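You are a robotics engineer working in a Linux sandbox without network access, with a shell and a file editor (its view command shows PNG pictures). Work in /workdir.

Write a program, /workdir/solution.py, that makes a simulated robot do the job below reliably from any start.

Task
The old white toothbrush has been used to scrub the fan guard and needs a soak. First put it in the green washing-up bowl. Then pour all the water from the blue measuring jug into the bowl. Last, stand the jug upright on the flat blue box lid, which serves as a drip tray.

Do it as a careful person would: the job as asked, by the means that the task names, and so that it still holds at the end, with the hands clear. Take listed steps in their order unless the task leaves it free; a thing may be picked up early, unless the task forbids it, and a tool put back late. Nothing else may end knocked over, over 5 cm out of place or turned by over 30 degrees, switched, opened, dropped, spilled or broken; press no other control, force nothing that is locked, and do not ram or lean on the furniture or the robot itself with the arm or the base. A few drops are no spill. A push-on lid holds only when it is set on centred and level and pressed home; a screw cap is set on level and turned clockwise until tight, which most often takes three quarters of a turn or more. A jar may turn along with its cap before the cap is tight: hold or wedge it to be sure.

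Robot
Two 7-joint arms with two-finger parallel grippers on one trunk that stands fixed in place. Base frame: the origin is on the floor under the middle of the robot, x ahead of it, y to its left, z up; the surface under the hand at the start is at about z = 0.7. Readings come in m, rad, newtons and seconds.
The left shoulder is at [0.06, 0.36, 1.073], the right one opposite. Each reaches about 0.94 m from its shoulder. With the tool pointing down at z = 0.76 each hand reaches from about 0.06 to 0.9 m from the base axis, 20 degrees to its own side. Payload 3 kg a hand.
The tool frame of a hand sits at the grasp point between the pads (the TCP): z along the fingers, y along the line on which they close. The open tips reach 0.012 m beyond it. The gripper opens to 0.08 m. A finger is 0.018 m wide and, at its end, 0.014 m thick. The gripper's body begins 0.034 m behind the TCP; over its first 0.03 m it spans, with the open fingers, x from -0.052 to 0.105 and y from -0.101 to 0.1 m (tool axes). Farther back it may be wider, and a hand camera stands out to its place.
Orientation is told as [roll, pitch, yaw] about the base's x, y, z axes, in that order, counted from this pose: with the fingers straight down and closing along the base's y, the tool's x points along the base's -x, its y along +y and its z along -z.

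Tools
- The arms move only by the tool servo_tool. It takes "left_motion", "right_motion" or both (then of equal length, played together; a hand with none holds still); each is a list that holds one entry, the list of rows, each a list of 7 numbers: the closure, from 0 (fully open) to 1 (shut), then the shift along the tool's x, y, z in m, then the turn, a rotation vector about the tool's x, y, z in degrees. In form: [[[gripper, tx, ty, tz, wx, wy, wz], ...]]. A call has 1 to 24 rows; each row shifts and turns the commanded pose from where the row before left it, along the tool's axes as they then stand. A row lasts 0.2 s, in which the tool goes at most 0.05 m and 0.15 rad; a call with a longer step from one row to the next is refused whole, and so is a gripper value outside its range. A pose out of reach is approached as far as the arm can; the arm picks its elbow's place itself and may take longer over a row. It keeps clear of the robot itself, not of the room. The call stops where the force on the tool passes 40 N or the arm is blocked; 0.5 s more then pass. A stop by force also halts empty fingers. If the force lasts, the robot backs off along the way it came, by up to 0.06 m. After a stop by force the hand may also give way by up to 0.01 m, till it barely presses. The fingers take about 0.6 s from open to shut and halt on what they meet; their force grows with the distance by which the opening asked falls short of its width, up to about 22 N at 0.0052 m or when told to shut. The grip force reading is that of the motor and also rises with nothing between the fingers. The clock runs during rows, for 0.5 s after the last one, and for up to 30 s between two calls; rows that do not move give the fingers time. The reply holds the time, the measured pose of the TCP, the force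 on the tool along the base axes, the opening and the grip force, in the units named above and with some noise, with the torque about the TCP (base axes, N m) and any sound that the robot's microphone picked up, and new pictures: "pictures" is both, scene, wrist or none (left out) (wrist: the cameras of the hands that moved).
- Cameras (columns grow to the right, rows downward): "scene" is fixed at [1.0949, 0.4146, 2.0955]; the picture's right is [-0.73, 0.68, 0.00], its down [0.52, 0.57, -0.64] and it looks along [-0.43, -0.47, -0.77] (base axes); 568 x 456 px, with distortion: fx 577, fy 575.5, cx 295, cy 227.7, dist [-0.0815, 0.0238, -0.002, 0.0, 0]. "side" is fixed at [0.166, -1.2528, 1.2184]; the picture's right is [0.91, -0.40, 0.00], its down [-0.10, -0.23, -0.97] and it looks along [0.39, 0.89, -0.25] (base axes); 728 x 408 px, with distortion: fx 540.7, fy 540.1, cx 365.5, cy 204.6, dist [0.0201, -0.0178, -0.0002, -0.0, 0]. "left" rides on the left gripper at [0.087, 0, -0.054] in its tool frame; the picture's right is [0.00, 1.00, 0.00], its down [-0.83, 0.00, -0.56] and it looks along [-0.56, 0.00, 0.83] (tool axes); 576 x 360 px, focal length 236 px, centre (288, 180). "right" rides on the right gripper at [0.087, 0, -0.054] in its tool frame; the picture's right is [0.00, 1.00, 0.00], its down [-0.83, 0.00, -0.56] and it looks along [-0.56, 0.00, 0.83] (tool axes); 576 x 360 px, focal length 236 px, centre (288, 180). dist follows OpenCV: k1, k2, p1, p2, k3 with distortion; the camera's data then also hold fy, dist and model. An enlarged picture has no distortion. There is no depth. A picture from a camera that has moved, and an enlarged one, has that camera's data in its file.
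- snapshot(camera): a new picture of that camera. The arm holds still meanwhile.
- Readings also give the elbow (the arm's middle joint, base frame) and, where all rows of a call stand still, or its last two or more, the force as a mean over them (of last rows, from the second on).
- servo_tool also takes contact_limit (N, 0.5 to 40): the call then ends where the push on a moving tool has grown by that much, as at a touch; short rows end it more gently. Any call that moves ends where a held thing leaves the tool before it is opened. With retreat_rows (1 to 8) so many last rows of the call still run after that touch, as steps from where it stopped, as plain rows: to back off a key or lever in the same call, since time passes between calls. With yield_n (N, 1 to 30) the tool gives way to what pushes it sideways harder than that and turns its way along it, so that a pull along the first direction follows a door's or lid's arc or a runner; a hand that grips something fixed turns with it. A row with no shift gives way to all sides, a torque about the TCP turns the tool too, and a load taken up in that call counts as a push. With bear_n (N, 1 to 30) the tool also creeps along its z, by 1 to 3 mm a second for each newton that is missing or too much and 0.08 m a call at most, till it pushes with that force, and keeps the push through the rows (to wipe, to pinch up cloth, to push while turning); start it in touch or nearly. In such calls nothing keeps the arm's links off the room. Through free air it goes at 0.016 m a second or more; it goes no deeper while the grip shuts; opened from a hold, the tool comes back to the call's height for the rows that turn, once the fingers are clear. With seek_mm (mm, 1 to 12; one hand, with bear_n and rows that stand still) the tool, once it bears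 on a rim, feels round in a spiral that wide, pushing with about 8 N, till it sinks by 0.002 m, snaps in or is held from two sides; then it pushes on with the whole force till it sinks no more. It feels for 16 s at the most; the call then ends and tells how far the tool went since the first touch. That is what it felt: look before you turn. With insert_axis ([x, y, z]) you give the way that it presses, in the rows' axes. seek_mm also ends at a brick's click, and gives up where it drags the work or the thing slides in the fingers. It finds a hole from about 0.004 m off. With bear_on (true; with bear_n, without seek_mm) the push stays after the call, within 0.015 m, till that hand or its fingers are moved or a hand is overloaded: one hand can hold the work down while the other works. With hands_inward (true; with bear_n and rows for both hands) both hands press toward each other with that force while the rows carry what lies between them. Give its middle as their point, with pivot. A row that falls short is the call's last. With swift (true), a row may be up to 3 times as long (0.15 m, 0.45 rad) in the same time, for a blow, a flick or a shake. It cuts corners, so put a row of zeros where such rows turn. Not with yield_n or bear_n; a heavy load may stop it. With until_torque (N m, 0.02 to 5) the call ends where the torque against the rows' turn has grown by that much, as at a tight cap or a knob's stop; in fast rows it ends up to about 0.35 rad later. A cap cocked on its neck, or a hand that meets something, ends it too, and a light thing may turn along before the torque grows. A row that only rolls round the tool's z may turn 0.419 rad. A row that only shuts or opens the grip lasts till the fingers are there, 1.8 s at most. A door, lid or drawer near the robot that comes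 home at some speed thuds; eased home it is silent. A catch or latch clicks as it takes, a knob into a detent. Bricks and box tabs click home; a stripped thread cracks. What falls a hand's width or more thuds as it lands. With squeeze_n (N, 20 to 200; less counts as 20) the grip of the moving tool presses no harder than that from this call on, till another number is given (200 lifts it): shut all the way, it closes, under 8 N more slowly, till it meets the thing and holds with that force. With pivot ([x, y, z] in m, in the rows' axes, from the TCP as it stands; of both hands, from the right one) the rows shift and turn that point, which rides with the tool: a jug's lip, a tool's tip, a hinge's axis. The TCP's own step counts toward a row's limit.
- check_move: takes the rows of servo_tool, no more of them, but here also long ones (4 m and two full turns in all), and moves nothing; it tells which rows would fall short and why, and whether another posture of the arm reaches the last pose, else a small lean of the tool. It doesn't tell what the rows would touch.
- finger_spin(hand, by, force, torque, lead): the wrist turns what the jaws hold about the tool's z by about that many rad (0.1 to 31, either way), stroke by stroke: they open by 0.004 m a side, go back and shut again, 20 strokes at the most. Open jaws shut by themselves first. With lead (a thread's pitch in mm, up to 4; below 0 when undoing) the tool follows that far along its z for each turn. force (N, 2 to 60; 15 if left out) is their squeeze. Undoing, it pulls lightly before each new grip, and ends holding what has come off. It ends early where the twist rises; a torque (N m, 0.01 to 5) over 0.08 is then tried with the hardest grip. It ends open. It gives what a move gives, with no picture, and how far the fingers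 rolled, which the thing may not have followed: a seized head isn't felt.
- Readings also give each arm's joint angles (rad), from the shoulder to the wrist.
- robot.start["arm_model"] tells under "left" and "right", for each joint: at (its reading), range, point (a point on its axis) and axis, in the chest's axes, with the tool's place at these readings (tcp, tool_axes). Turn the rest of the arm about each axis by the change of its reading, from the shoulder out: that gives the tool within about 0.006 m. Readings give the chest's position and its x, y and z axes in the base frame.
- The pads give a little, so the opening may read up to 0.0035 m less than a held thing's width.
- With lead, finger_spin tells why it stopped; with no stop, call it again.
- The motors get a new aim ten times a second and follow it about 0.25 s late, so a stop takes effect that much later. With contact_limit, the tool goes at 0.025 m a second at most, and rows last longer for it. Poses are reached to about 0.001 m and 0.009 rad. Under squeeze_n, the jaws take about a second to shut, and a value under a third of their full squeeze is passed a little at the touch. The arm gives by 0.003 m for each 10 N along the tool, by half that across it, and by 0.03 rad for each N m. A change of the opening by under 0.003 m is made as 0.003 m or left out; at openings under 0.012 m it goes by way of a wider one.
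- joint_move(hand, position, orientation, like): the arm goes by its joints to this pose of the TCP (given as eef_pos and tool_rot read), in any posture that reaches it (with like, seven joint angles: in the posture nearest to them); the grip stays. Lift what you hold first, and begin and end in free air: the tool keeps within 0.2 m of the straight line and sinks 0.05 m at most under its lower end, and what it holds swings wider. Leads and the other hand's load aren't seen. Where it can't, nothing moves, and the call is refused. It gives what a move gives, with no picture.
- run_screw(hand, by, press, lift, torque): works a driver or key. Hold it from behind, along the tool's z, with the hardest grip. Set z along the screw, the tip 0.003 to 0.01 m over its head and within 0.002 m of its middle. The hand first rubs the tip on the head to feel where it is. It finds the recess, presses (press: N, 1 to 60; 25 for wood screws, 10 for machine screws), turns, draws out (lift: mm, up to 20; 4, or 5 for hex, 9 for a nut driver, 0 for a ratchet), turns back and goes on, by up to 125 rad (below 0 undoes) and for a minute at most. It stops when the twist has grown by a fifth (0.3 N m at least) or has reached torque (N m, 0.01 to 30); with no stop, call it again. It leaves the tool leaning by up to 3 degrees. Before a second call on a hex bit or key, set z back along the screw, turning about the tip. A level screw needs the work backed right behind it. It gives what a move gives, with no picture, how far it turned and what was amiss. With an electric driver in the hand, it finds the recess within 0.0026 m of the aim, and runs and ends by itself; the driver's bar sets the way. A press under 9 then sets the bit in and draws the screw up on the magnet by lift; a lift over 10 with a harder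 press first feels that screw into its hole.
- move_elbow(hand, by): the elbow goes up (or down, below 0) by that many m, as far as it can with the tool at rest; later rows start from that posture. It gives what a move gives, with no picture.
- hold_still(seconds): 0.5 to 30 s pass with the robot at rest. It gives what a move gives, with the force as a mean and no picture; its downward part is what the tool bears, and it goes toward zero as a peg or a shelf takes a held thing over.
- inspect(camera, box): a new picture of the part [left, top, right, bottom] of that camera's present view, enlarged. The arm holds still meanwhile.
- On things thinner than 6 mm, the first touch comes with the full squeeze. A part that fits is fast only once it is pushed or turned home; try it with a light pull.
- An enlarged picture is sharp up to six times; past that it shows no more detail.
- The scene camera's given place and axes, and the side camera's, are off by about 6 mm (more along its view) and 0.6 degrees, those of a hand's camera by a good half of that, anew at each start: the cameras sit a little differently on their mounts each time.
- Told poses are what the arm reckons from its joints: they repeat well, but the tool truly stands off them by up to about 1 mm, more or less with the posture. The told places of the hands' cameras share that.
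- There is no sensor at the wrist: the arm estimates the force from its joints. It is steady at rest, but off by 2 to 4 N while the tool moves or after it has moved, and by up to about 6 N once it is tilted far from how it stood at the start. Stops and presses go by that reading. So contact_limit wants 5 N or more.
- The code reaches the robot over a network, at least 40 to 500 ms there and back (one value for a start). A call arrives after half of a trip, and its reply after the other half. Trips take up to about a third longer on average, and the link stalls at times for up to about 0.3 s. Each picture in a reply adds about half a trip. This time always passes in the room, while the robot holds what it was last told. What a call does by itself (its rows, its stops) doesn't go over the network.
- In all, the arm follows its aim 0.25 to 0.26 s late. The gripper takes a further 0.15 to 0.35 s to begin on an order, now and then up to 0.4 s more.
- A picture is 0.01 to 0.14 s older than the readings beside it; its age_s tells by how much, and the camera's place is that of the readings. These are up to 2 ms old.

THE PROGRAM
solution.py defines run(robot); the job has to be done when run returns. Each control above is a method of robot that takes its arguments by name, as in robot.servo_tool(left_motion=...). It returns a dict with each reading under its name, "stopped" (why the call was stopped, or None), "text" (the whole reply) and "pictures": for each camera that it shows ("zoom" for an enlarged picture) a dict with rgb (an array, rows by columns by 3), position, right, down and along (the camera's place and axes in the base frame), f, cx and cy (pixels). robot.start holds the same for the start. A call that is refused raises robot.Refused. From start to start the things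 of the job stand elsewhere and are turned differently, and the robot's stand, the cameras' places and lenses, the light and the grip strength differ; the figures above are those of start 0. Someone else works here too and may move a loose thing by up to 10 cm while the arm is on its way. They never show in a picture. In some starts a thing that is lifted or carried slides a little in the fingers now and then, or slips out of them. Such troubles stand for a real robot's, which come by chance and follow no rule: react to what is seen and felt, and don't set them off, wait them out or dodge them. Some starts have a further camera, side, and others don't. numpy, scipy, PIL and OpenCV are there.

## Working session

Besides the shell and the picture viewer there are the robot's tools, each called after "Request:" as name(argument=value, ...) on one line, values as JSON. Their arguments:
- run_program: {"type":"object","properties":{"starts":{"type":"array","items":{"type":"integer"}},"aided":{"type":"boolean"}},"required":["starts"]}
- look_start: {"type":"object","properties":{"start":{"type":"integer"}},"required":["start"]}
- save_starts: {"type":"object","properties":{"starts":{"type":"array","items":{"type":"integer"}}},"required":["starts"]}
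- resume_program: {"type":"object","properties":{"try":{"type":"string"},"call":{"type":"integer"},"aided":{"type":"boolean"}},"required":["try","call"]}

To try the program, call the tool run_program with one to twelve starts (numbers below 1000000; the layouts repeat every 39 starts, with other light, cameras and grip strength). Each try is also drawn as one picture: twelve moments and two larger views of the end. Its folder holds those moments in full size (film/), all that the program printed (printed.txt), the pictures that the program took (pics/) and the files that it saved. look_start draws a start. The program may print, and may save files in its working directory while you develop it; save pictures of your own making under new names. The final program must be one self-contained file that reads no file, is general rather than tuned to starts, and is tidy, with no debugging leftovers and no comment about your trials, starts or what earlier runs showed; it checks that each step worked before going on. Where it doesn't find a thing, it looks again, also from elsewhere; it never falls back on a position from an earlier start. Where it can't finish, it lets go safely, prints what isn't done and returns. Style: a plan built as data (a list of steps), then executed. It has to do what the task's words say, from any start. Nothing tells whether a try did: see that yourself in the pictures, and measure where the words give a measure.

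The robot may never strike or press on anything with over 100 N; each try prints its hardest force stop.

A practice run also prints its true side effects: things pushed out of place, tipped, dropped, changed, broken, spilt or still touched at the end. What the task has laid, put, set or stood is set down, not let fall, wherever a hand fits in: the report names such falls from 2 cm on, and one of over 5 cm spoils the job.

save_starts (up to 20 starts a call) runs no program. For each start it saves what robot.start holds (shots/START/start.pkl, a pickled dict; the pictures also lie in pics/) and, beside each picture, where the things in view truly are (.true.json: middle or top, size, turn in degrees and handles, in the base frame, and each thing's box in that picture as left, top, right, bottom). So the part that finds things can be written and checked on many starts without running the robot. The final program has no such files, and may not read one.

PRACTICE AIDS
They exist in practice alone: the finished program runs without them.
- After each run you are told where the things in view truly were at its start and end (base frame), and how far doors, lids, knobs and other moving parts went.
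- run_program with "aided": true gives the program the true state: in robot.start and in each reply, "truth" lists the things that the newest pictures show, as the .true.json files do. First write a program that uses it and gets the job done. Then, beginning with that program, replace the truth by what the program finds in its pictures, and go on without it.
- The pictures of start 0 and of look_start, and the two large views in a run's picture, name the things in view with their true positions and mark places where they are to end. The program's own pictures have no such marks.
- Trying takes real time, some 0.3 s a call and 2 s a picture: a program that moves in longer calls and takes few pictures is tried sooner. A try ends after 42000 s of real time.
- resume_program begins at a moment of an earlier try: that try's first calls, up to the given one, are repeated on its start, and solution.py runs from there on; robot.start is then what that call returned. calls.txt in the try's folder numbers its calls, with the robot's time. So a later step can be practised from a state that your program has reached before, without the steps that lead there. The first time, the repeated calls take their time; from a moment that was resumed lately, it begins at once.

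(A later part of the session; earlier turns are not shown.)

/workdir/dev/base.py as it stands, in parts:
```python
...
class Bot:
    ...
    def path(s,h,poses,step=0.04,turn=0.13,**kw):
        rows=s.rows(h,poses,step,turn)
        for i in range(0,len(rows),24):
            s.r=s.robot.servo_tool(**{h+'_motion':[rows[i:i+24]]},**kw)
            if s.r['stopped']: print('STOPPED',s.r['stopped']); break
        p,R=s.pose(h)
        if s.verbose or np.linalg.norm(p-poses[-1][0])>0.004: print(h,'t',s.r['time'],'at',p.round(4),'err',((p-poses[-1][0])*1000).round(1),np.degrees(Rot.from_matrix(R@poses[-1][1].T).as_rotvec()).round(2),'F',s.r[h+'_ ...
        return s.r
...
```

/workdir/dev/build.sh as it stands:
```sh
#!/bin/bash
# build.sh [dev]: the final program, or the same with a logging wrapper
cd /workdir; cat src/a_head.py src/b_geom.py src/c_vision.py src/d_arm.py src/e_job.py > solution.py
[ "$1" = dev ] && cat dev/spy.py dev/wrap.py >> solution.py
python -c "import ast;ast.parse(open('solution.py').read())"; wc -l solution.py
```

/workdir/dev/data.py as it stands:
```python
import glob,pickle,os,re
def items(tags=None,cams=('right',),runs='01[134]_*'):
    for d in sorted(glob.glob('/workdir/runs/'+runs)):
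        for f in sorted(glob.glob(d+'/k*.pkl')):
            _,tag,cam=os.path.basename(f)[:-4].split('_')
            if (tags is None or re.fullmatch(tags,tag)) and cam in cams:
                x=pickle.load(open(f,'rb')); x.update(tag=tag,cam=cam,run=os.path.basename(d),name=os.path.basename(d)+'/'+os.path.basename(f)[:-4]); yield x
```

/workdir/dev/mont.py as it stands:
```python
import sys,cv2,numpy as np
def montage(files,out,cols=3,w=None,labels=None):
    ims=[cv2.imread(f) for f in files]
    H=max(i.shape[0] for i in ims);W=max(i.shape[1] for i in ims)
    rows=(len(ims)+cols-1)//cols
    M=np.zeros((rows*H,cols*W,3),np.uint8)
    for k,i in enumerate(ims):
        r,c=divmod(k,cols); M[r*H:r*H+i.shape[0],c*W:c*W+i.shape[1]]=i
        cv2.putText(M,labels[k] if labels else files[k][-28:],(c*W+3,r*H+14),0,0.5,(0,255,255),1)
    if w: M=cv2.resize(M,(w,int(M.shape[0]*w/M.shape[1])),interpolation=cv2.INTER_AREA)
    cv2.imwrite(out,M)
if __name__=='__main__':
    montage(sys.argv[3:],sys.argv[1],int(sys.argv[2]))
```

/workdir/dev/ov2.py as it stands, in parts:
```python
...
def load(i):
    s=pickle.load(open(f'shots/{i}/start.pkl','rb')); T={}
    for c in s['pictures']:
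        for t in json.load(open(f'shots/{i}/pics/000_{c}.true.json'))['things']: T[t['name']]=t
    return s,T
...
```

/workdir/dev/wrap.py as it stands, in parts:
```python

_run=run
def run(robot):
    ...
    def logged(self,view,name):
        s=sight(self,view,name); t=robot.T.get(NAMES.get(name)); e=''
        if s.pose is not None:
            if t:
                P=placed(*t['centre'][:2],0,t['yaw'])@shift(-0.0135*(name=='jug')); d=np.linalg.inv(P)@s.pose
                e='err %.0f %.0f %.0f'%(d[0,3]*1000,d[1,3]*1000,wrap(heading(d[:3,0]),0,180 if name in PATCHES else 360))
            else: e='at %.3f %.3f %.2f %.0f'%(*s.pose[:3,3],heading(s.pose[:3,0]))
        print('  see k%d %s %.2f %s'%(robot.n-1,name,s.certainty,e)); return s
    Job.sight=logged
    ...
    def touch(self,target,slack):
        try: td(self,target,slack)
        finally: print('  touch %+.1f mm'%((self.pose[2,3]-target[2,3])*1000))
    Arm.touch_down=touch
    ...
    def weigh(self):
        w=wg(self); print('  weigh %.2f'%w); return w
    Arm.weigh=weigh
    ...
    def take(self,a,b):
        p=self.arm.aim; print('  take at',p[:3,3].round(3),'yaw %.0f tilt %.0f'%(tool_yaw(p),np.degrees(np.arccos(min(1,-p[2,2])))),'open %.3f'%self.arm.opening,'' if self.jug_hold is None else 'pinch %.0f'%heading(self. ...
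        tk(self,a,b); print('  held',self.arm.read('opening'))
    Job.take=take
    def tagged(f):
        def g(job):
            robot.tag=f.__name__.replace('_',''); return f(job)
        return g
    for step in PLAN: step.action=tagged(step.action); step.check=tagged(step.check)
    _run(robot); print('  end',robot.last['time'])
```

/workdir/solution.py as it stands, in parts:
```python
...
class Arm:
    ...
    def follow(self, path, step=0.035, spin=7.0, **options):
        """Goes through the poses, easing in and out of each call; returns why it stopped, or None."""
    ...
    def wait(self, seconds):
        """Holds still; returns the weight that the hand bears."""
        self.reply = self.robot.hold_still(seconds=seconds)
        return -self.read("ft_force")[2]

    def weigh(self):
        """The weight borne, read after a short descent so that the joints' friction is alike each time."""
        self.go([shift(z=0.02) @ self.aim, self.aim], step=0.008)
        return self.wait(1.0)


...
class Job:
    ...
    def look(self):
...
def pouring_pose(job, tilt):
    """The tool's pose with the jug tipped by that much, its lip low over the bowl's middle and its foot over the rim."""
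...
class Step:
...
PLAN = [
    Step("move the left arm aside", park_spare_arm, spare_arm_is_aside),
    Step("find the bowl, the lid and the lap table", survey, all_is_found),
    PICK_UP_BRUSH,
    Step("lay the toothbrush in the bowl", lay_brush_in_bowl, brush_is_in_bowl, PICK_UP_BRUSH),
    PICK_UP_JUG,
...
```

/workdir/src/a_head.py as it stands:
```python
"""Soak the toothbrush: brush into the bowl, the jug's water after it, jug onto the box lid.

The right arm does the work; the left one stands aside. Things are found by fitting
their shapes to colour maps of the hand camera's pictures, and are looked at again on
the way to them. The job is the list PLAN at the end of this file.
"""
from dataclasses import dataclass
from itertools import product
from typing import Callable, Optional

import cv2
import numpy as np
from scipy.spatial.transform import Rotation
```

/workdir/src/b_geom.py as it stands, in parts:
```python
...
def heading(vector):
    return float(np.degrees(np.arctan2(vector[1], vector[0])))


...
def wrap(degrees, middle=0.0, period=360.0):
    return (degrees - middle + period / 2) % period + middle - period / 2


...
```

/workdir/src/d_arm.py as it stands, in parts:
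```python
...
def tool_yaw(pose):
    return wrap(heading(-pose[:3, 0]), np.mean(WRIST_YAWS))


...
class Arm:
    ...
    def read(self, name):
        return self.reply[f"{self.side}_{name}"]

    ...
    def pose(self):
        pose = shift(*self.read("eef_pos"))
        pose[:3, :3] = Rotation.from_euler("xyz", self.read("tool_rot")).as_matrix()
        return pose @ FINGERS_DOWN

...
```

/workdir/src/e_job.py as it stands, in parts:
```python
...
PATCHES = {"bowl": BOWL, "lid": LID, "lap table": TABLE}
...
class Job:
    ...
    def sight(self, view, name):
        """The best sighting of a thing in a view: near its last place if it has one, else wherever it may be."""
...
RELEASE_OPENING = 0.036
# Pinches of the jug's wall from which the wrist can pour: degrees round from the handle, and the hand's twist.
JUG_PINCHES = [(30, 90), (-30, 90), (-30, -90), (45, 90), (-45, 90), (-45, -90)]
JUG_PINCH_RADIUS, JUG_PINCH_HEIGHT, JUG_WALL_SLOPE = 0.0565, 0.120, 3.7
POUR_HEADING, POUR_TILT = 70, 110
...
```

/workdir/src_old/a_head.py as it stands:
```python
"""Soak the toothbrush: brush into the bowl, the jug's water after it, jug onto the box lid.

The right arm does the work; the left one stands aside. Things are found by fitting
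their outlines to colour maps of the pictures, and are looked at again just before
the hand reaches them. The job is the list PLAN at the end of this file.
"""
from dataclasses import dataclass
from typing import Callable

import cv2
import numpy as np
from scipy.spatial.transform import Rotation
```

```bash
cd /workdir; sed -n '112,122p' runs/012_start0/solution.py; tail -16 runs/012_start0/solution.py
```

```text
            rows.append([self.closure, *map(float, last[:3, :3].T @ move), *map(float, np.degrees(spin))])
            last = pose
        return {f"{self.side}_motion": [rows]}

    def reaches(self, poses):
        reply = self.robot.check_move(**self.rows(poses))
        return f"{self.side} hand would fall short" not in reply

    def play(self, poses, **options):
        """Runs one call; returns why it ended early, or None."""
        self.reply = self.robot.servo_tool(**self.rows(poses), **options)
    L=Arm(robot,'left'); A=Arm(robot,'right')
    L.go(hand_down(0.35,0.6,1.2)); A.go(hand_down(0.45,-0.32,1.02,60))
    LIP=np.array([-0.07,0,0.145])
    for bx,by in ((0.32,-0.55),(0.42,-0.5),(0.42,-0.68),(0.52,-0.55),(0.52,-0.72),(0.62,-0.55),(0.62,-0.68)):
        line=f'{bx} {by}: '
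        for s,b in ((-90,-13),(-90,13),(90,13),(90,-13)):
            H=turn(Z,b)@hand_down(0.0565,0,0.122,s)
            line+=f' s{s} b{b} '
            for az in (40,55,70,85,100,115,130):
                def pp(th):
                    Rj=turn(Z,az+180)@turn(Y,-th); low=min(apply(Rj,np.array([-0.052,0,0])-LIP)[2],0)
                    return shift(*(np.r_[bx,by,0.88-low]+direction(az)*np.interp(th,[0,45],[0.05,-0.01])))@Rj@shift(*-LIP)@H
                yp=wrap(az+180+b+s,70)
                path=[hand_down(0.45,-0.4,1.02,(60+yp)/2)]+[pp(a) for a in (0,30,60,90,112)]
                line+='+' if A.reaches(path) else '.'
        print(line)
```

```bash
cd /workdir; python - <<'EOF'
s=open('src/e_job.py').read()
s=s.replace('''# Pinches of the jug's wall from which the wrist can pour: degrees round from the handle, and the hand's twist.
JUG_PINCHES = [(30, 90), (-30, 90), (-30, -90), (45, 90), (-45, 90), (-45, -90)]
''','''JUG_PINCHES = list(product((30, -30, 45, -45), (90, -90)))     # degrees round from the handle; the hand's twist
''')
open('src/e_job.py','w').write(s)
EOF
python dev/choice.py | awk '{printf "%s:%s/%s/%s/%s  ", $1,$3,$5,$7,$9}' | cut -c1-1100; dev/build.sh dev
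```

```text
0:30/-90/71/0.041  1:-30/-90/52/0.111  2:30/90/124/0.023  3:30/90/26/0.014  4:-30/90/39/0.037  5:-30/-90/80/0.011  6:-30/-90/76/0.022  7:30/-90/-72/0.069  8:30/-90/-3/0.074  9:-30/-90/65/0.063  10:30/-90/38/0.073  11:30/-90/32/0.037  12:30/-90/-24/0.071  13:-30/90/15/0.016  14:-30/90/-40/0.022  15:-30/-90/76/0.024  16:-30/-90/47/0.033  17:30/90/130/0.028  18:30/90/134/0.075  19:-30/90/80/0.141  20:-45/90/46/0.015  21:-30/-90/41/0.067  22:-30/-90/94/0.012  23:-30/90/-40/0.043  24:30/90/-4/0.080  25:30/-90/68/0.070  26:-30/-90/67/0.121  27:-30/-90/88/0.029  28:-30/-90/98/0.034  29:30/90/45/0.010  30:30/90/18/0.004  31:-30/90/5/0.077  32:-30/-90/39/0.077  33:30/90/42/0.004  34:-30/90/-3/0.008  35:30/90/16/0.022  36:30/90/23/0.022  37:30/-90/50/0.045  38:30/90/107/0.051  [[:-0.996/0.8//  [-0.996:0./]//  [:0./0.962]//  [:0./1./0.034/  [[:-0.468/0.676]//  [-0.435:0.176///  [-0.317:-0.948///  [:0./1./152.6844785353486/0.016088607043916903  
848 solution.py
```

Request:
run_program(starts=[11,8,21], aided=true)

```text
start 11: the program ran to its end; ended at 185 s after 67 calls; force stops 0; side effects: none; picture: runs/018_start11/film.png
truly, at the start (base frame, m): old toothbrush middle [0.748, -0.442, 0.963], turned -85.0 degrees; washing up bowl middle [0.42, -0.63, 0.775], turned -90.0 degrees; measuring jug middle [0.602, -0.313, 0.772], turned 92.0 degrees; box lid middle [0.386, 0.232, 0.712], turned 83.0 degrees
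truly, at the end (base frame, m): old toothbrush middle [0.406, -0.608, 0.719], turned -121.0 degrees; washing up bowl middle [0.42, -0.63, 0.775], turned -90.0 degrees; measuring jug middle [0.367, 0.227, 0.792], turned 157.0 degrees; box lid middle [0.386, 0.232, 0.712], turned 83.0 degrees
truly, parts that move: motor shaft turns from 0 (shut) to 360 (open) degrees: 0 at the start, 0 to 0 on the way, 0 at the end; right leg of the lap table turns from 0 (shut) to 97 (open) degrees: -0 at the start, -0 to -0 on the way, -0 at the end; fifth rim clip of the small front guard turns from 0 (shut) to 70 (open) degrees: 70 at the start, 70 to 70 on the way, 70 at the end; left leg of the lap table turns from 0 (shut) to 97 (open) degrees: -0 at the start, -0 to -0 on the way, -0 at the end; fourth rim clip of the small front guard turns from 0 (shut) to 70 (open) degrees: 70 at the start, 70 to 70 on the way, 70 at the end
  see k0 bowl 1.65 err -0 0 0
  see k1 lid 1.64 err -13 4 1
  see k2 lap table 1.88 at 0.890 -0.250 0.00 4
  see k3 brush 1.74 err 2 -3 0
  see k4 brush 1.77 err 5 2 -1
  see k5 brush 1.74 err 9 2 -1
  touch -0.8 mm
  take at [ 0.752 -0.478  0.963] yaw 95 tilt 0 open 0.034 
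  held 0.0114
  see k6 bowl 1.48 err 5 0 2
  see k7 bowl 1.48 err 10 0 2
  touch +1.0 mm
  see k8 bowl 1.56 err 10 0 2
  see k9 jug 1.70 err -2 4 0
  see k10 jug 2.28 err -1 1 -0
  see k11 jug 1.61 err -2 7 -4
  take at [ 0.569 -0.279  0.82 ] yaw 28 tilt 0 open 0.040 pinch 30
  held 0.003
  see k12 bowl 1.59 err -0 5 -4
  weigh 5.10
  weigh 0.20
  see k13 lid 1.35 err -12 -0 1
  see k14 lid 1.34 err -12 -0 1
  touch -0.7 mm
  see k15 lid 1.44 err -2 1 1
Done: the toothbrush soaks in the bowl and the jug stands on the lid.
  end 184.7

start 8: the program ran to its end; ended at 179 s after 66 calls; force stops 0; side effects: none; picture: runs/018_start8/film.png
truly, at the start (base frame, m): old toothbrush middle [0.798, -0.392, 0.963], turned -85.0 degrees; washing up bowl middle [0.462, -0.53, 0.775], turned 87.0 degrees; measuring jug middle [0.438, -0.217, 0.772], turned 57.0 degrees; box lid middle [0.439, 0.178, 0.712], turned 115.0 degrees
truly, at the end (base frame, m): old toothbrush middle [0.451, -0.498, 0.718], turned -128.0 degrees; washing up bowl middle [0.462, -0.53, 0.775], turned 87.0 degrees; measuring jug middle [0.423, 0.179, 0.792], turned 156.0 degrees; box lid middle [0.439, 0.178, 0.712], turned 115.0 degrees
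truly, parts that move: motor shaft turns from 0 (shut) to 360 (open) degrees: 0 at the start, 0 to 0 on the way, -0 at the end; right leg of the lap table turns from 0 (shut) to 97 (open) degrees: -0 at the start, -0 to -0 on the way, -0 at the end; fourth rim clip of the large front guard turns from 0 (shut) to 70 (open) degrees: 70 at the start, 70 to 70 on the way, 70 at the end; fifth rim clip of the small front guard turns from 0 (shut) to 70 (open) degrees: 70 at the start, 70 to 70 on the way, 70 at the end; fourth rim clip of the small front guard turns from 0 (shut) to 70 (open) degrees: 70 at the start, 70 to 70 on the way, 70 at the end
  see k0 bowl 1.61 err 5 -3 -1
  see k1 lid 1.64 err 6 -4 -1
  see k2 lap table 2.06 at 0.945 -0.195 0.00 4
  see k3 brush 1.75 err -4 -2 -0
  see k4 brush 1.77 err 4 -4 0
  see k5 brush 1.72 err 5 -3 -0
  touch -0.7 mm
  take at [ 0.798 -0.425  0.963] yaw 95 tilt 0 open 0.034 
  held 0.0115
  see k6 bowl 1.50 err -5 7 1
  see k7 bowl 1.52 err -5 7 1
  touch +3.2 mm
  see k8 bowl 1.59 err -0 7 1
  see k9 jug 1.98 err 1 3 -0
  see k10 jug 2.19 err 3 3 -1
  see k11 jug 2.13 err 3 5 -1
  take at [ 0.433 -0.167  0.82 ] yaw -4 tilt 0 open 0.040 pinch 30
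  held 0.0032
  see k12 bowl 1.59 err -5 7 -1
  weigh 7.90
  weigh 2.00
  see k13 lid 1.49 err -1 5 -1
  see k14 lid 1.46 err -1 5 -1
  touch -0.9 mm
  see k15 lid 1.45 err -1 5 1
Done: the toothbrush soaks in the bowl and the jug stands on the lid.
  end 178.5

start 21: the program ran to its end; ended at 193 s after 67 calls; force stops 0; side effects: none; picture: runs/018_start21/film.png
truly, at the start (base frame, m): old toothbrush middle [0.798, -0.442, 0.963], turned -85.0 degrees; washing up bowl middle [0.47, -0.63, 0.775], turned -90.0 degrees; measuring jug middle [0.348, -0.327, 0.772], turned 161.0 degrees; box lid middle [0.425, 0.052, 0.712], turned 173.0 degrees
truly, at the end (base frame, m): old toothbrush middle [0.482, -0.589, 0.719], turned -27.0 degrees; washing up bowl middle [0.47, -0.63, 0.775], turned -90.0 degrees; measuring jug middle [0.412, 0.042, 0.792], turned -141.0 degrees; box lid middle [0.425, 0.052, 0.712], turned 173.0 degrees
truly, parts that move: motor shaft turns from 0 (shut) to 360 (open) degrees: 0 at the start, 0 to 0 on the way, -0 at the end; right leg of the lap table turns from 0 (shut) to 97 (open) degrees: -0 at the start, -0 to -0 on the way, -0 at the end; fifth rim clip of the small front guard turns from 0 (shut) to 70 (open) degrees: 70 at the start, 70 to 70 on the way, 70 at the end
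  see k0 bowl 1.65 err -0 5 0
  see k1 lid 1.64 err -0 2 1
  see k2 lap table 2.26 at 0.945 -0.255 0.00 4
  see k3 brush 1.76 err -0 1 0
  see k4 brush 1.80 err -2 0 0
  see k5 brush 1.74 err -3 0 -0
  touch +0.5 mm
  take at [ 0.802 -0.468  0.964] yaw 95 tilt 0 open 0.034 
  held 0.0116
  see k6 bowl 1.47 err -5 0 0
  see k7 bowl 1.54 err -5 0 0
  touch +1.4 mm
  see k8 bowl 1.64 err -5 0 0
  see k9 jug 0.52 err 9 21 -166
  see k10 jug 1.43 err 1 -0 -2
  see k11 jug 2.32 err -2 -3 0
  see k12 jug 2.20 err -1 -4 0
  take at [ 0.326 -0.286  0.82 ] yaw 41 tilt 0 open 0.040 pinch -30
  held 0.0029
  see k13 bowl 1.57 err -5 0 2
  weigh 7.60
  weigh 0.70
  see k14 lid 1.48 err 0 -3 -1
  see k15 lid 1.42 err -0 2 -3
  touch +0.2 mm
  see k16 lid 1.47 err 0 -3 -1
Done: the toothbrush soaks in the bowl and the jug stands on the lid.
  end 192.2
```

View /workdir/runs/018_start11/film.png

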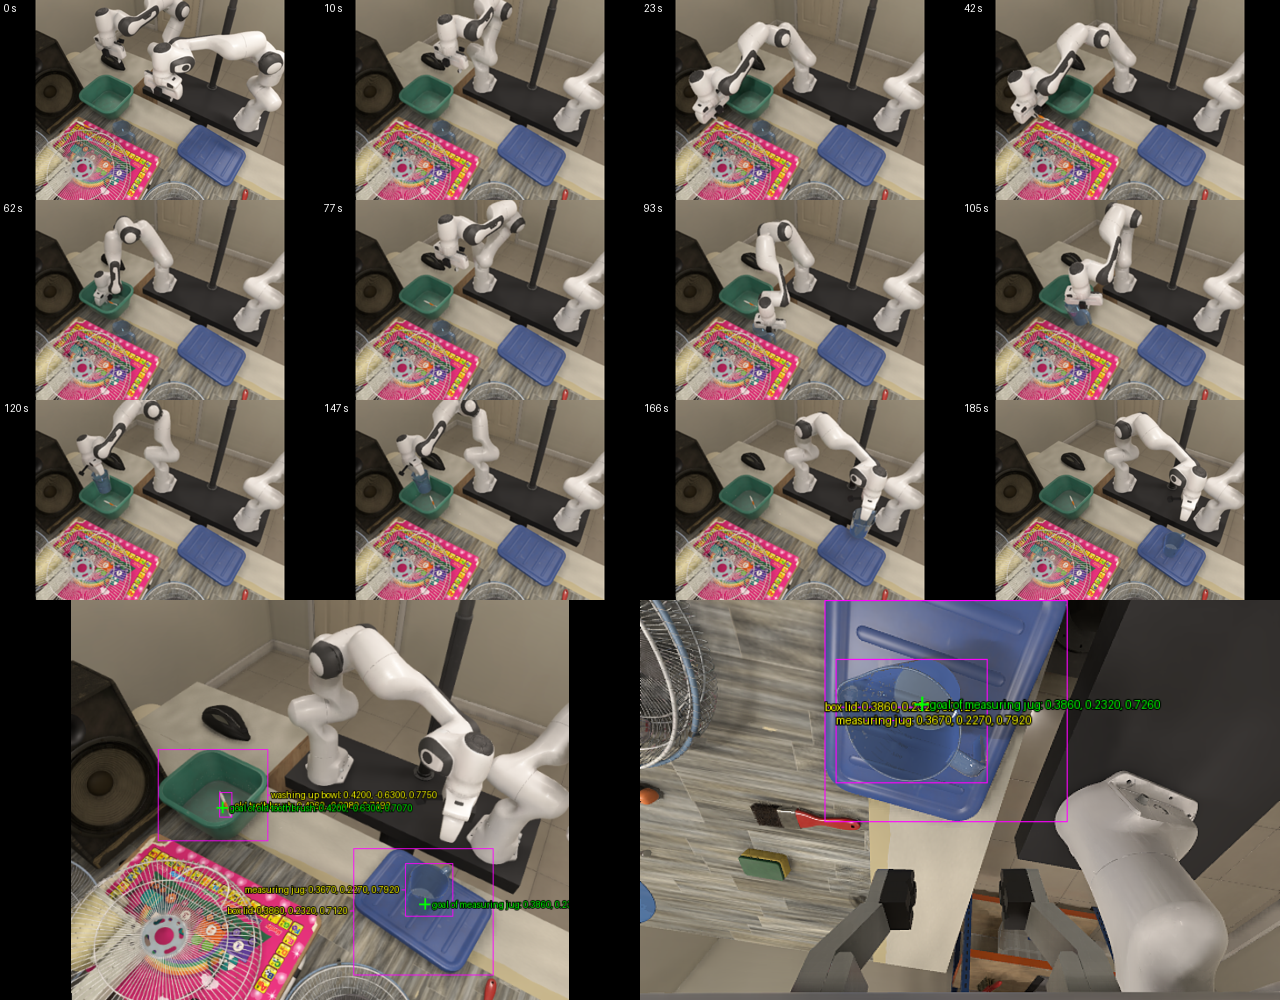

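```bash
cd /workdir; ls runs/018_start11 runs/018_start11/film; wc -l src/*
```

```text
runs/018_start11:
calls.txt
film
film.png
k00_survey_right.pkl
k01_survey_right.pkl
k02_survey_right.pkl
k03_pickupbrush_right.pkl
k04_pickupbrush_right.pkl
k05_pickupbrush_right.pkl
k06_laybrushinbowl_right.pkl
k07_laybrushinbowl_right.pkl
k08_brushisinbowl_right.pkl
k09_pickupjug_right.pkl
k10_pickupjug_right.pkl
k11_pickupjug_right.pkl
k12_pour_right.pkl
k13_standjugonlid_right.pkl
k14_standjugonlid_right.pkl
k15_jugisonlid_right.pkl
pics
printed.txt
solution.py

runs/018_start11/film:
00_0s.png
01_10s.png
02_23s.png
03_42s.png
04_62s.png
05_77s.png
06_93s.png
07_105s.png
08_120s.png
09_147s.png
10_166s.png
11_185s.png
   14 src/a_head.py
   68 src/b_geom.py
  211 src/c_vision.py
  141 src/d_arm.py
  359 src/e_job.py
  793 total
```

```bash
cd /workdir; python - <<'EOF'
import sys; sys.path.insert(0,'dev')
from data import *
from mont import montage
import cv2
out=[]
for run in ('014_start11','014_start4'):
    for x in items('overbowl|tipped|poured',runs=run):
        f='/tmp/'+run[4:]+'_'+x['tag']+'.png'; cv2.imwrite(f,x['pic']['rgb'][:,:,::-1]); out.append(f); print(x['name'],x['r']['right_ft_force'],{k:v for k,v in x['T']['measuring jug'].items() if k not in('box','handles')})
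montage(out,'dev/m1.png',3)
EOF
```

```text
014_start11/k14_overbowl_right [-0.3, 1.6, -4.9] {'name': 'measuring jug', 'centre': [0.419, -0.645, 0.957], 'size': [0.173, 0.12, 0.145], 'yaw': -90.0, 'tilt': 1, 'foot_top_z': [0.883, 1.03]}
014_start11/k15_tipped_right [1.4, -5.3, 2.4] {'name': 'measuring jug', 'centre': [0.409, -0.669, 0.99], 'size': [0.173, 0.12, 0.145], 'yaw': 22.0, 'tilt': 110, 'foot_top_z': [0.87, 1.111]}
014_start11/k16_poured_right [-0.2, -0.4, -0.5] {'name': 'measuring jug', 'centre': [0.419, -0.645, 0.957], 'size': [0.173, 0.12, 0.145], 'yaw': -90.0, 'tilt': 0, 'foot_top_z': [0.884, 1.031]}
014_start4/k14_overbowl_right [2.9, 1.4, -6.4] {'name': 'measuring jug', 'centre': [0.417, -0.594, 0.957], 'size': [0.173, 0.12, 0.145], 'yaw': -94.0, 'tilt': 1, 'foot_top_z': [0.883, 1.031]}
014_start4/k15_tipped_right [-2.5, -4.9, -0.3] {'name': 'measuring jug', 'centre': [0.408, -0.616, 0.989], 'size': [0.173, 0.12, 0.145], 'yaw': 30.0, 'tilt': 110, 'foot_top_z': [0.87, 1.108]}
014_start4/k16_poured_right [0.3, -1.3, 1.3] {'name': 'measuring jug', 'centre': [0.417, -0.594, 0.957], 'size': [0.173, 0.12, 0.145], 'yaw': -90.0, 'tilt': 1, 'foot_top_z': [0.883, 1.031]}
```

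View /workdir/dev/m1.png

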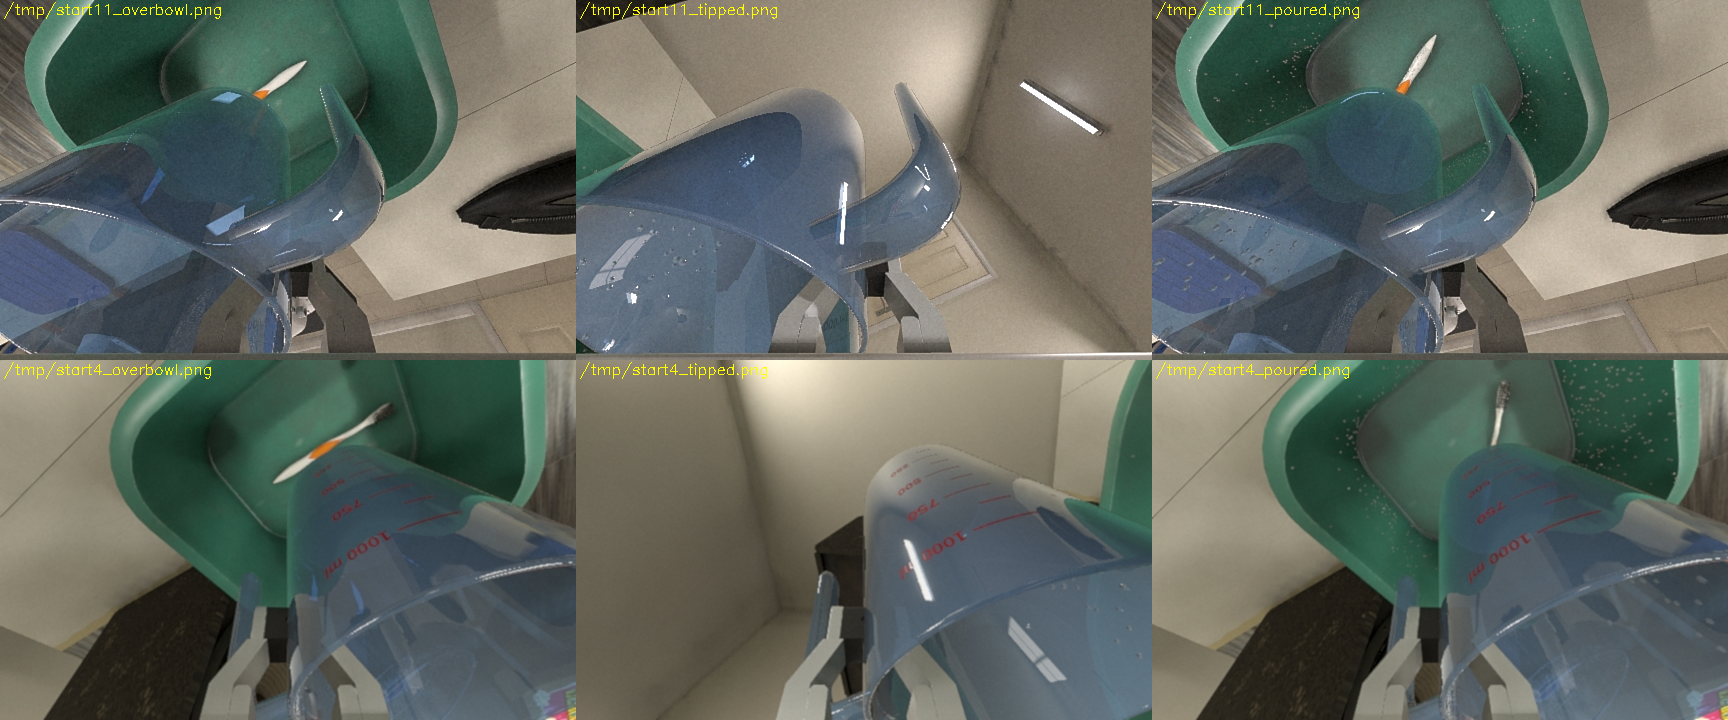

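```bash
cd /workdir; dev/build.sh dev; cat >> solution.py <<'EOF'

def again(job):
    A=job.arm; job.look(); w=[A.weigh(),A.weigh()]
    path=[pouring_pose(job,t) for t in range(0,126,5)]
    print('  second tip',A.follow(path,spin=5),[A.wait(3) for _ in range(4)]); A.aim=A.pose; A.follow(path[-3::-1],spin=6)
    w+=[A.weigh(),A.weigh()]; job.look(); print('  weights before/after second tip',w)
PLAN.insert(6,Step('again',again,lambda job:True))
EOF
```

```text
848 solution.py
```

Request:
run_program(starts=[6,15], aided=true)

```text
start 6: the program ran to its end; ended at 226 s after 87 calls; force stops 0; side effects: none; picture: runs/019_start6/film.png
truly, at the start (base frame, m): old toothbrush middle [0.748, -0.391, 0.963], turned -85.0 degrees; washing up bowl middle [0.405, -0.557, 0.775], turned 176.0 degrees; measuring jug middle [0.604, -0.241, 0.772], turned -164.0 degrees; box lid middle [0.429, 0.105, 0.712], turned -92.0 degrees
truly, at the end (base frame, m): old toothbrush middle [0.436, -0.579, 0.719], turned -148.0 degrees; washing up bowl middle [0.405, -0.557, 0.775], turned 176.0 degrees; measuring jug middle [0.424, 0.091, 0.792], turned -138.0 degrees; box lid middle [0.429, 0.105, 0.712], turned -92.0 degrees; fifth rim clip of the small front guard middle [0.705, 0.146, 0.779], turned to 70.0 degrees (shut 0.0, open 70.0)
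truly, parts that move: motor shaft turns from 0 (shut) to 360 (open) degrees: 0 at the start, 0 to 0 on the way, 0 at the end; right leg of the lap table turns from 0 (shut) to 97 (open) degrees: -0 at the start, -0 to -0 on the way, -0 at the end; fifth rim clip of the small front guard turns from 0 (shut) to 70 (open) degrees: 70 at the start, 70 to 70 on the way, 70 at the end; left leg of the lap table turns from 0 (shut) to 97 (open) degrees: -0 at the start, -0 to -0 on the way, -0 at the end; fourth rim clip of the small front guard turns from 0 (shut) to 70 (open) degrees: 70 at the start, 70 to 70 on the way, 70 at the end
  see k0 bowl 1.63 err -5 3 -2
  see k1 lid 1.65 err 5 1 0
  see k2 lap table 1.73 at 0.895 -0.205 0.00 4
  see k3 brush 1.66 err 2 -0 -0
  see k4 brush 1.77 err 3 3 -1
  see k5 brush 1.75 err 3 3 -1
  touch +0.0 mm
  take at [ 0.754 -0.422  0.963] yaw 95 tilt 0 open 0.034 
  held 0.0115
  see k6 bowl 1.50 err -0 3 0
  see k7 bowl 1.54 err -5 3 -2
  touch +6.3 mm
  see k8 bowl 1.63 err -5 3 -2
  see k9 jug 0.75 err -0 6 14
  see k10 jug 1.50 err -5 5 0
  see k11 jug 2.21 err -4 1 0
  see k12 jug 2.21 err -2 1 -0
  take at [ 0.564 -0.224  0.82 ] yaw 76 tilt 0 open 0.040 pinch -30
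  held 0.0029
  see k13 bowl 1.55 err 0 -2 -2
  weigh 5.20
  weigh 0.10
  weigh -0.60
  weigh -0.50
  second tip None [-0.4, -0.4, -0.4, -0.3]
  weigh -1.70
  weigh -1.50
  weights before/after second tip [-0.6, -0.5, -1.7, -1.5]
  see k16 lid 1.55 err 5 6 0
  see k17 lid 1.49 err 5 6 -2
  touch +11.9 mm
  see k18 lid 1.51 err -0 6 0
Done: the toothbrush soaks in the bowl and the jug stands on the lid.
  end 225.2

start 15: the program ran to its end; ended at 210 s after 82 calls; force stops 0; side effects: none; picture: runs/019_start15/film.png
truly, at the start (base frame, m): old toothbrush middle [0.798, -0.491, 0.963], turned -85.0 degrees; washing up bowl middle [0.47, -0.68, 0.775], turned -90.0 degrees; measuring jug middle [0.455, -0.383, 0.772], turned -164.0 degrees; box lid middle [0.423, -0.041, 0.712], turned -179.0 degrees
truly, at the end (base frame, m): old toothbrush middle [0.485, -0.664, 0.719], turned -77.0 degrees; washing up bowl middle [0.47, -0.68, 0.775], turned -90.0 degrees; measuring jug middle [0.419, -0.055, 0.792], turned -138.0 degrees; box lid middle [0.423, -0.041, 0.712], turned -179.0 degrees
truly, parts that move: motor shaft turns from 0 (shut) to 360 (open) degrees: 0 at the start, 0 to 0 on the way, 0 at the end; right leg of the lap table turns from 0 (shut) to 97 (open) degrees: -0 at the start, -0 to -0 on the way, -0 at the end; fifth rim clip of the small front guard turns from 0 (shut) to 70 (open) degrees: 70 at the start, 70 to 70 on the way, 70 at the end
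  see k0 bowl 1.65 err 5 5 0
  see k1 lid 1.55 err 3 4 -1
  see k2 lap table 2.67 at 0.945 -0.315 0.00 4
  see k3 brush 1.77 err 4 -2 0
  see k4 brush 1.82 err 2 3 1
  see k5 brush 1.76 err 1 3 -0
  touch -0.2 mm
  take at [ 0.804 -0.519  0.963] yaw 95 tilt 0 open 0.034 
  held 0.0115
  see k6 bowl 1.48 err -0 5 0
  see k7 bowl 1.54 err -0 5 2
  touch +1.2 mm
  see k8 bowl 1.63 err -5 5 2
  see k9 jug 1.97 err 1 4 -0
  see k10 jug 2.08 err -4 2 -1
  see k11 jug 2.17 err -2 1 -0
  take at [ 0.415 -0.365  0.82 ] yaw 76 tilt 0 open 0.040 pinch -30
  held 0.0034
  see k12 bowl 1.57 err -5 5 2
  weigh 3.80
  weigh -1.20
  weigh -0.70
  weigh -0.60
  second tip None [-0.1, -0.2, -0.1, -0.2]
  weigh 0.70
  weigh -0.60
  weights before/after second tip [-0.7, -0.6, 0.7, -0.6]
  see k15 lid 1.51 err -7 -1 -1
  see k16 lid 1.49 err -7 4 -3
  touch +1.7 mm
  see k17 lid 1.50 err -7 -1 -1
Done: the toothbrush soaks in the bowl and the jug stands on the lid.
  end 209.7
```

```bash
cd /workdir; ls runs/019_start6 | grep k1; python - <<'EOF'
import sys; sys.path.insert(0,'dev')
from data import *
from mont import montage
import cv2
out=[]
for run,ks in (('019_start6',(13,14,15,18)),('019_start15',(12,13,14,17))):
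    for k in ks:
        x=pickle.load(open(glob.glob(f'runs/{run}/k{k:02d}_*')[0],'rb'))
        im=x['pic']['rgb'][:220,100:420,::-1]; f=f'/tmp/{run[4:]}_k{k}.png'; cv2.imwrite(f,cv2.resize(im,None,fx=1.4,fy=1.4)); out.append(f)
montage(out,'dev/m1.png',4)
EOF
```

```text
k10_pickupjug_right.pkl
k11_pickupjug_right.pkl
k12_pickupjug_right.pkl
k13_pour_right.pkl
k14_again_right.pkl
k15_again_right.pkl
k16_standjugonlid_right.pkl
k17_standjugonlid_right.pkl
k18_jugisonlid_right.pkl
```

View /workdir/dev/m1.png

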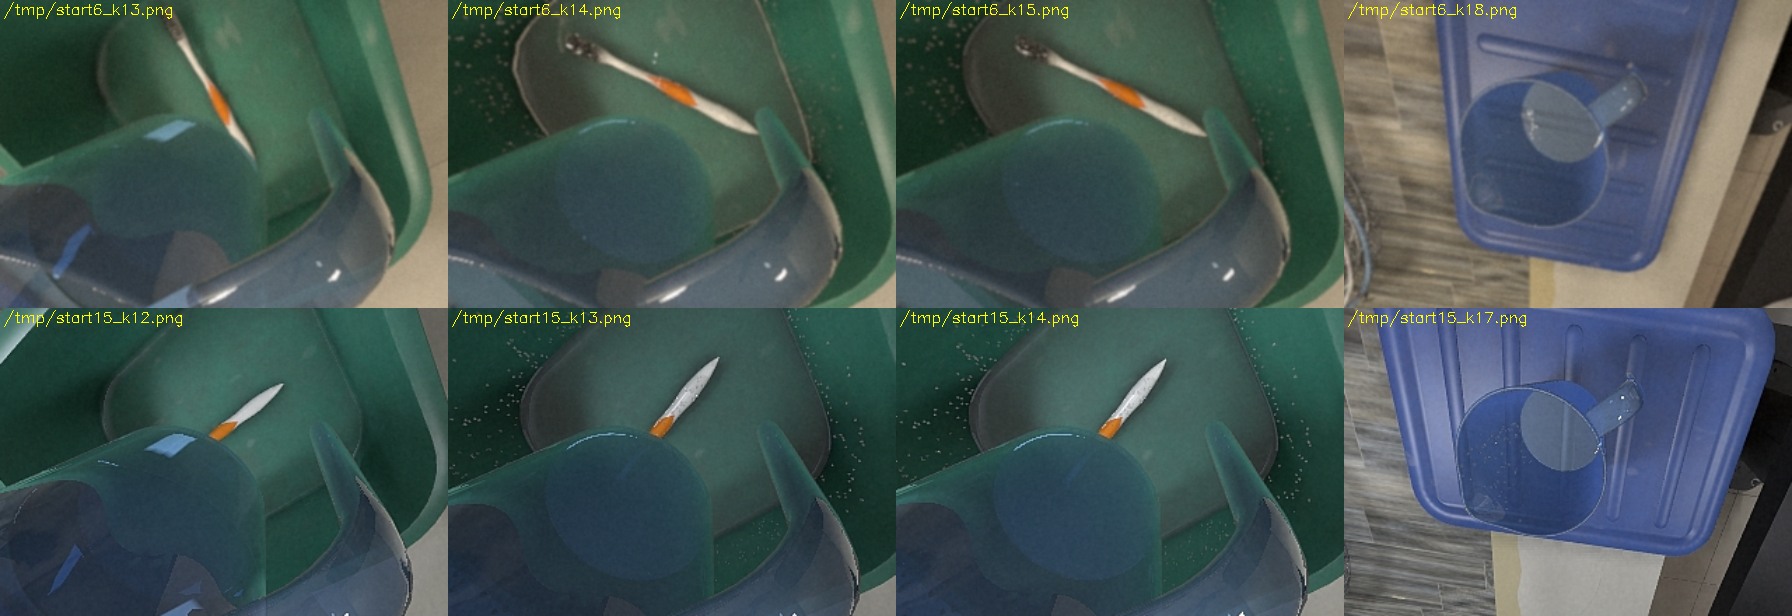

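```bash
cd /workdir; python - <<'EOF'
s=open('dev/wrap.py').read()
s=s.replace("s=sight(self,view,name); t=robot.T.get(NAMES.get(name)); e=''","s=sight(self,view,name); t=robot.T.get(NAMES.get(name)); e=''; odd=s.certainty<1.35")
s=s.replace("            else: e='at","                odd|=np.hypot(d[0,3],d[1,3])>(0.02 if name in PATCHES else 0.011) or abs(wrap(heading(d[:3,0]),0,180))>5\n            else: e='at")
s=s.replace("        print('  see k%d %s %.2f %s'%(robot.n-1,name,s.certainty,e)); return s","        if odd: print('  see k%d %s %.2f %s'%(robot.n-1,name,s.certainty,e))\n        return s")
s=s.replace("finally: print('  touch %+.1f mm'%((self.pose[2,3]-target[2,3])*1000))","finally: LOG.append('t%+.0f'%((self.pose[2,3]-target[2,3])*1000))")
s=s.replace("print('  weigh %.2f'%w)","LOG.append('w%.1f'%w)")
s=s.replace("print('  take at',p[:3,3].round(3),'yaw %.0f tilt %.0f'%(tool_yaw(p),np.degrees(np.arccos(min(1,-p[2,2])))),'open %.3f'%self.arm.opening,'' if self.jug_hold is None else 'pinch %.0f'%heading(self.jug_hold[:3,3]))","LOG.append('take(y%.0f,l%.0f%s)'%(tool_yaw(p),np.degrees(np.arccos(min(1,-p[2,2]))),'' if self.jug_hold is None else ',p%.0f'%heading(self.jug_hold[:3,3])))")
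s=s.replace("print('  held',self.arm.read('opening'))","LOG.append('o%.1f'%(self.arm.read('opening')*1000))")
s=s.replace("print('  end',robot.last['time'])","print(' ',*LOG)").replace("_run=run","_run=run; LOG=[]")
open('dev/wrap.py','w').write(s)
EOF
dev/build.sh dev
```

```text
850 solution.py
```

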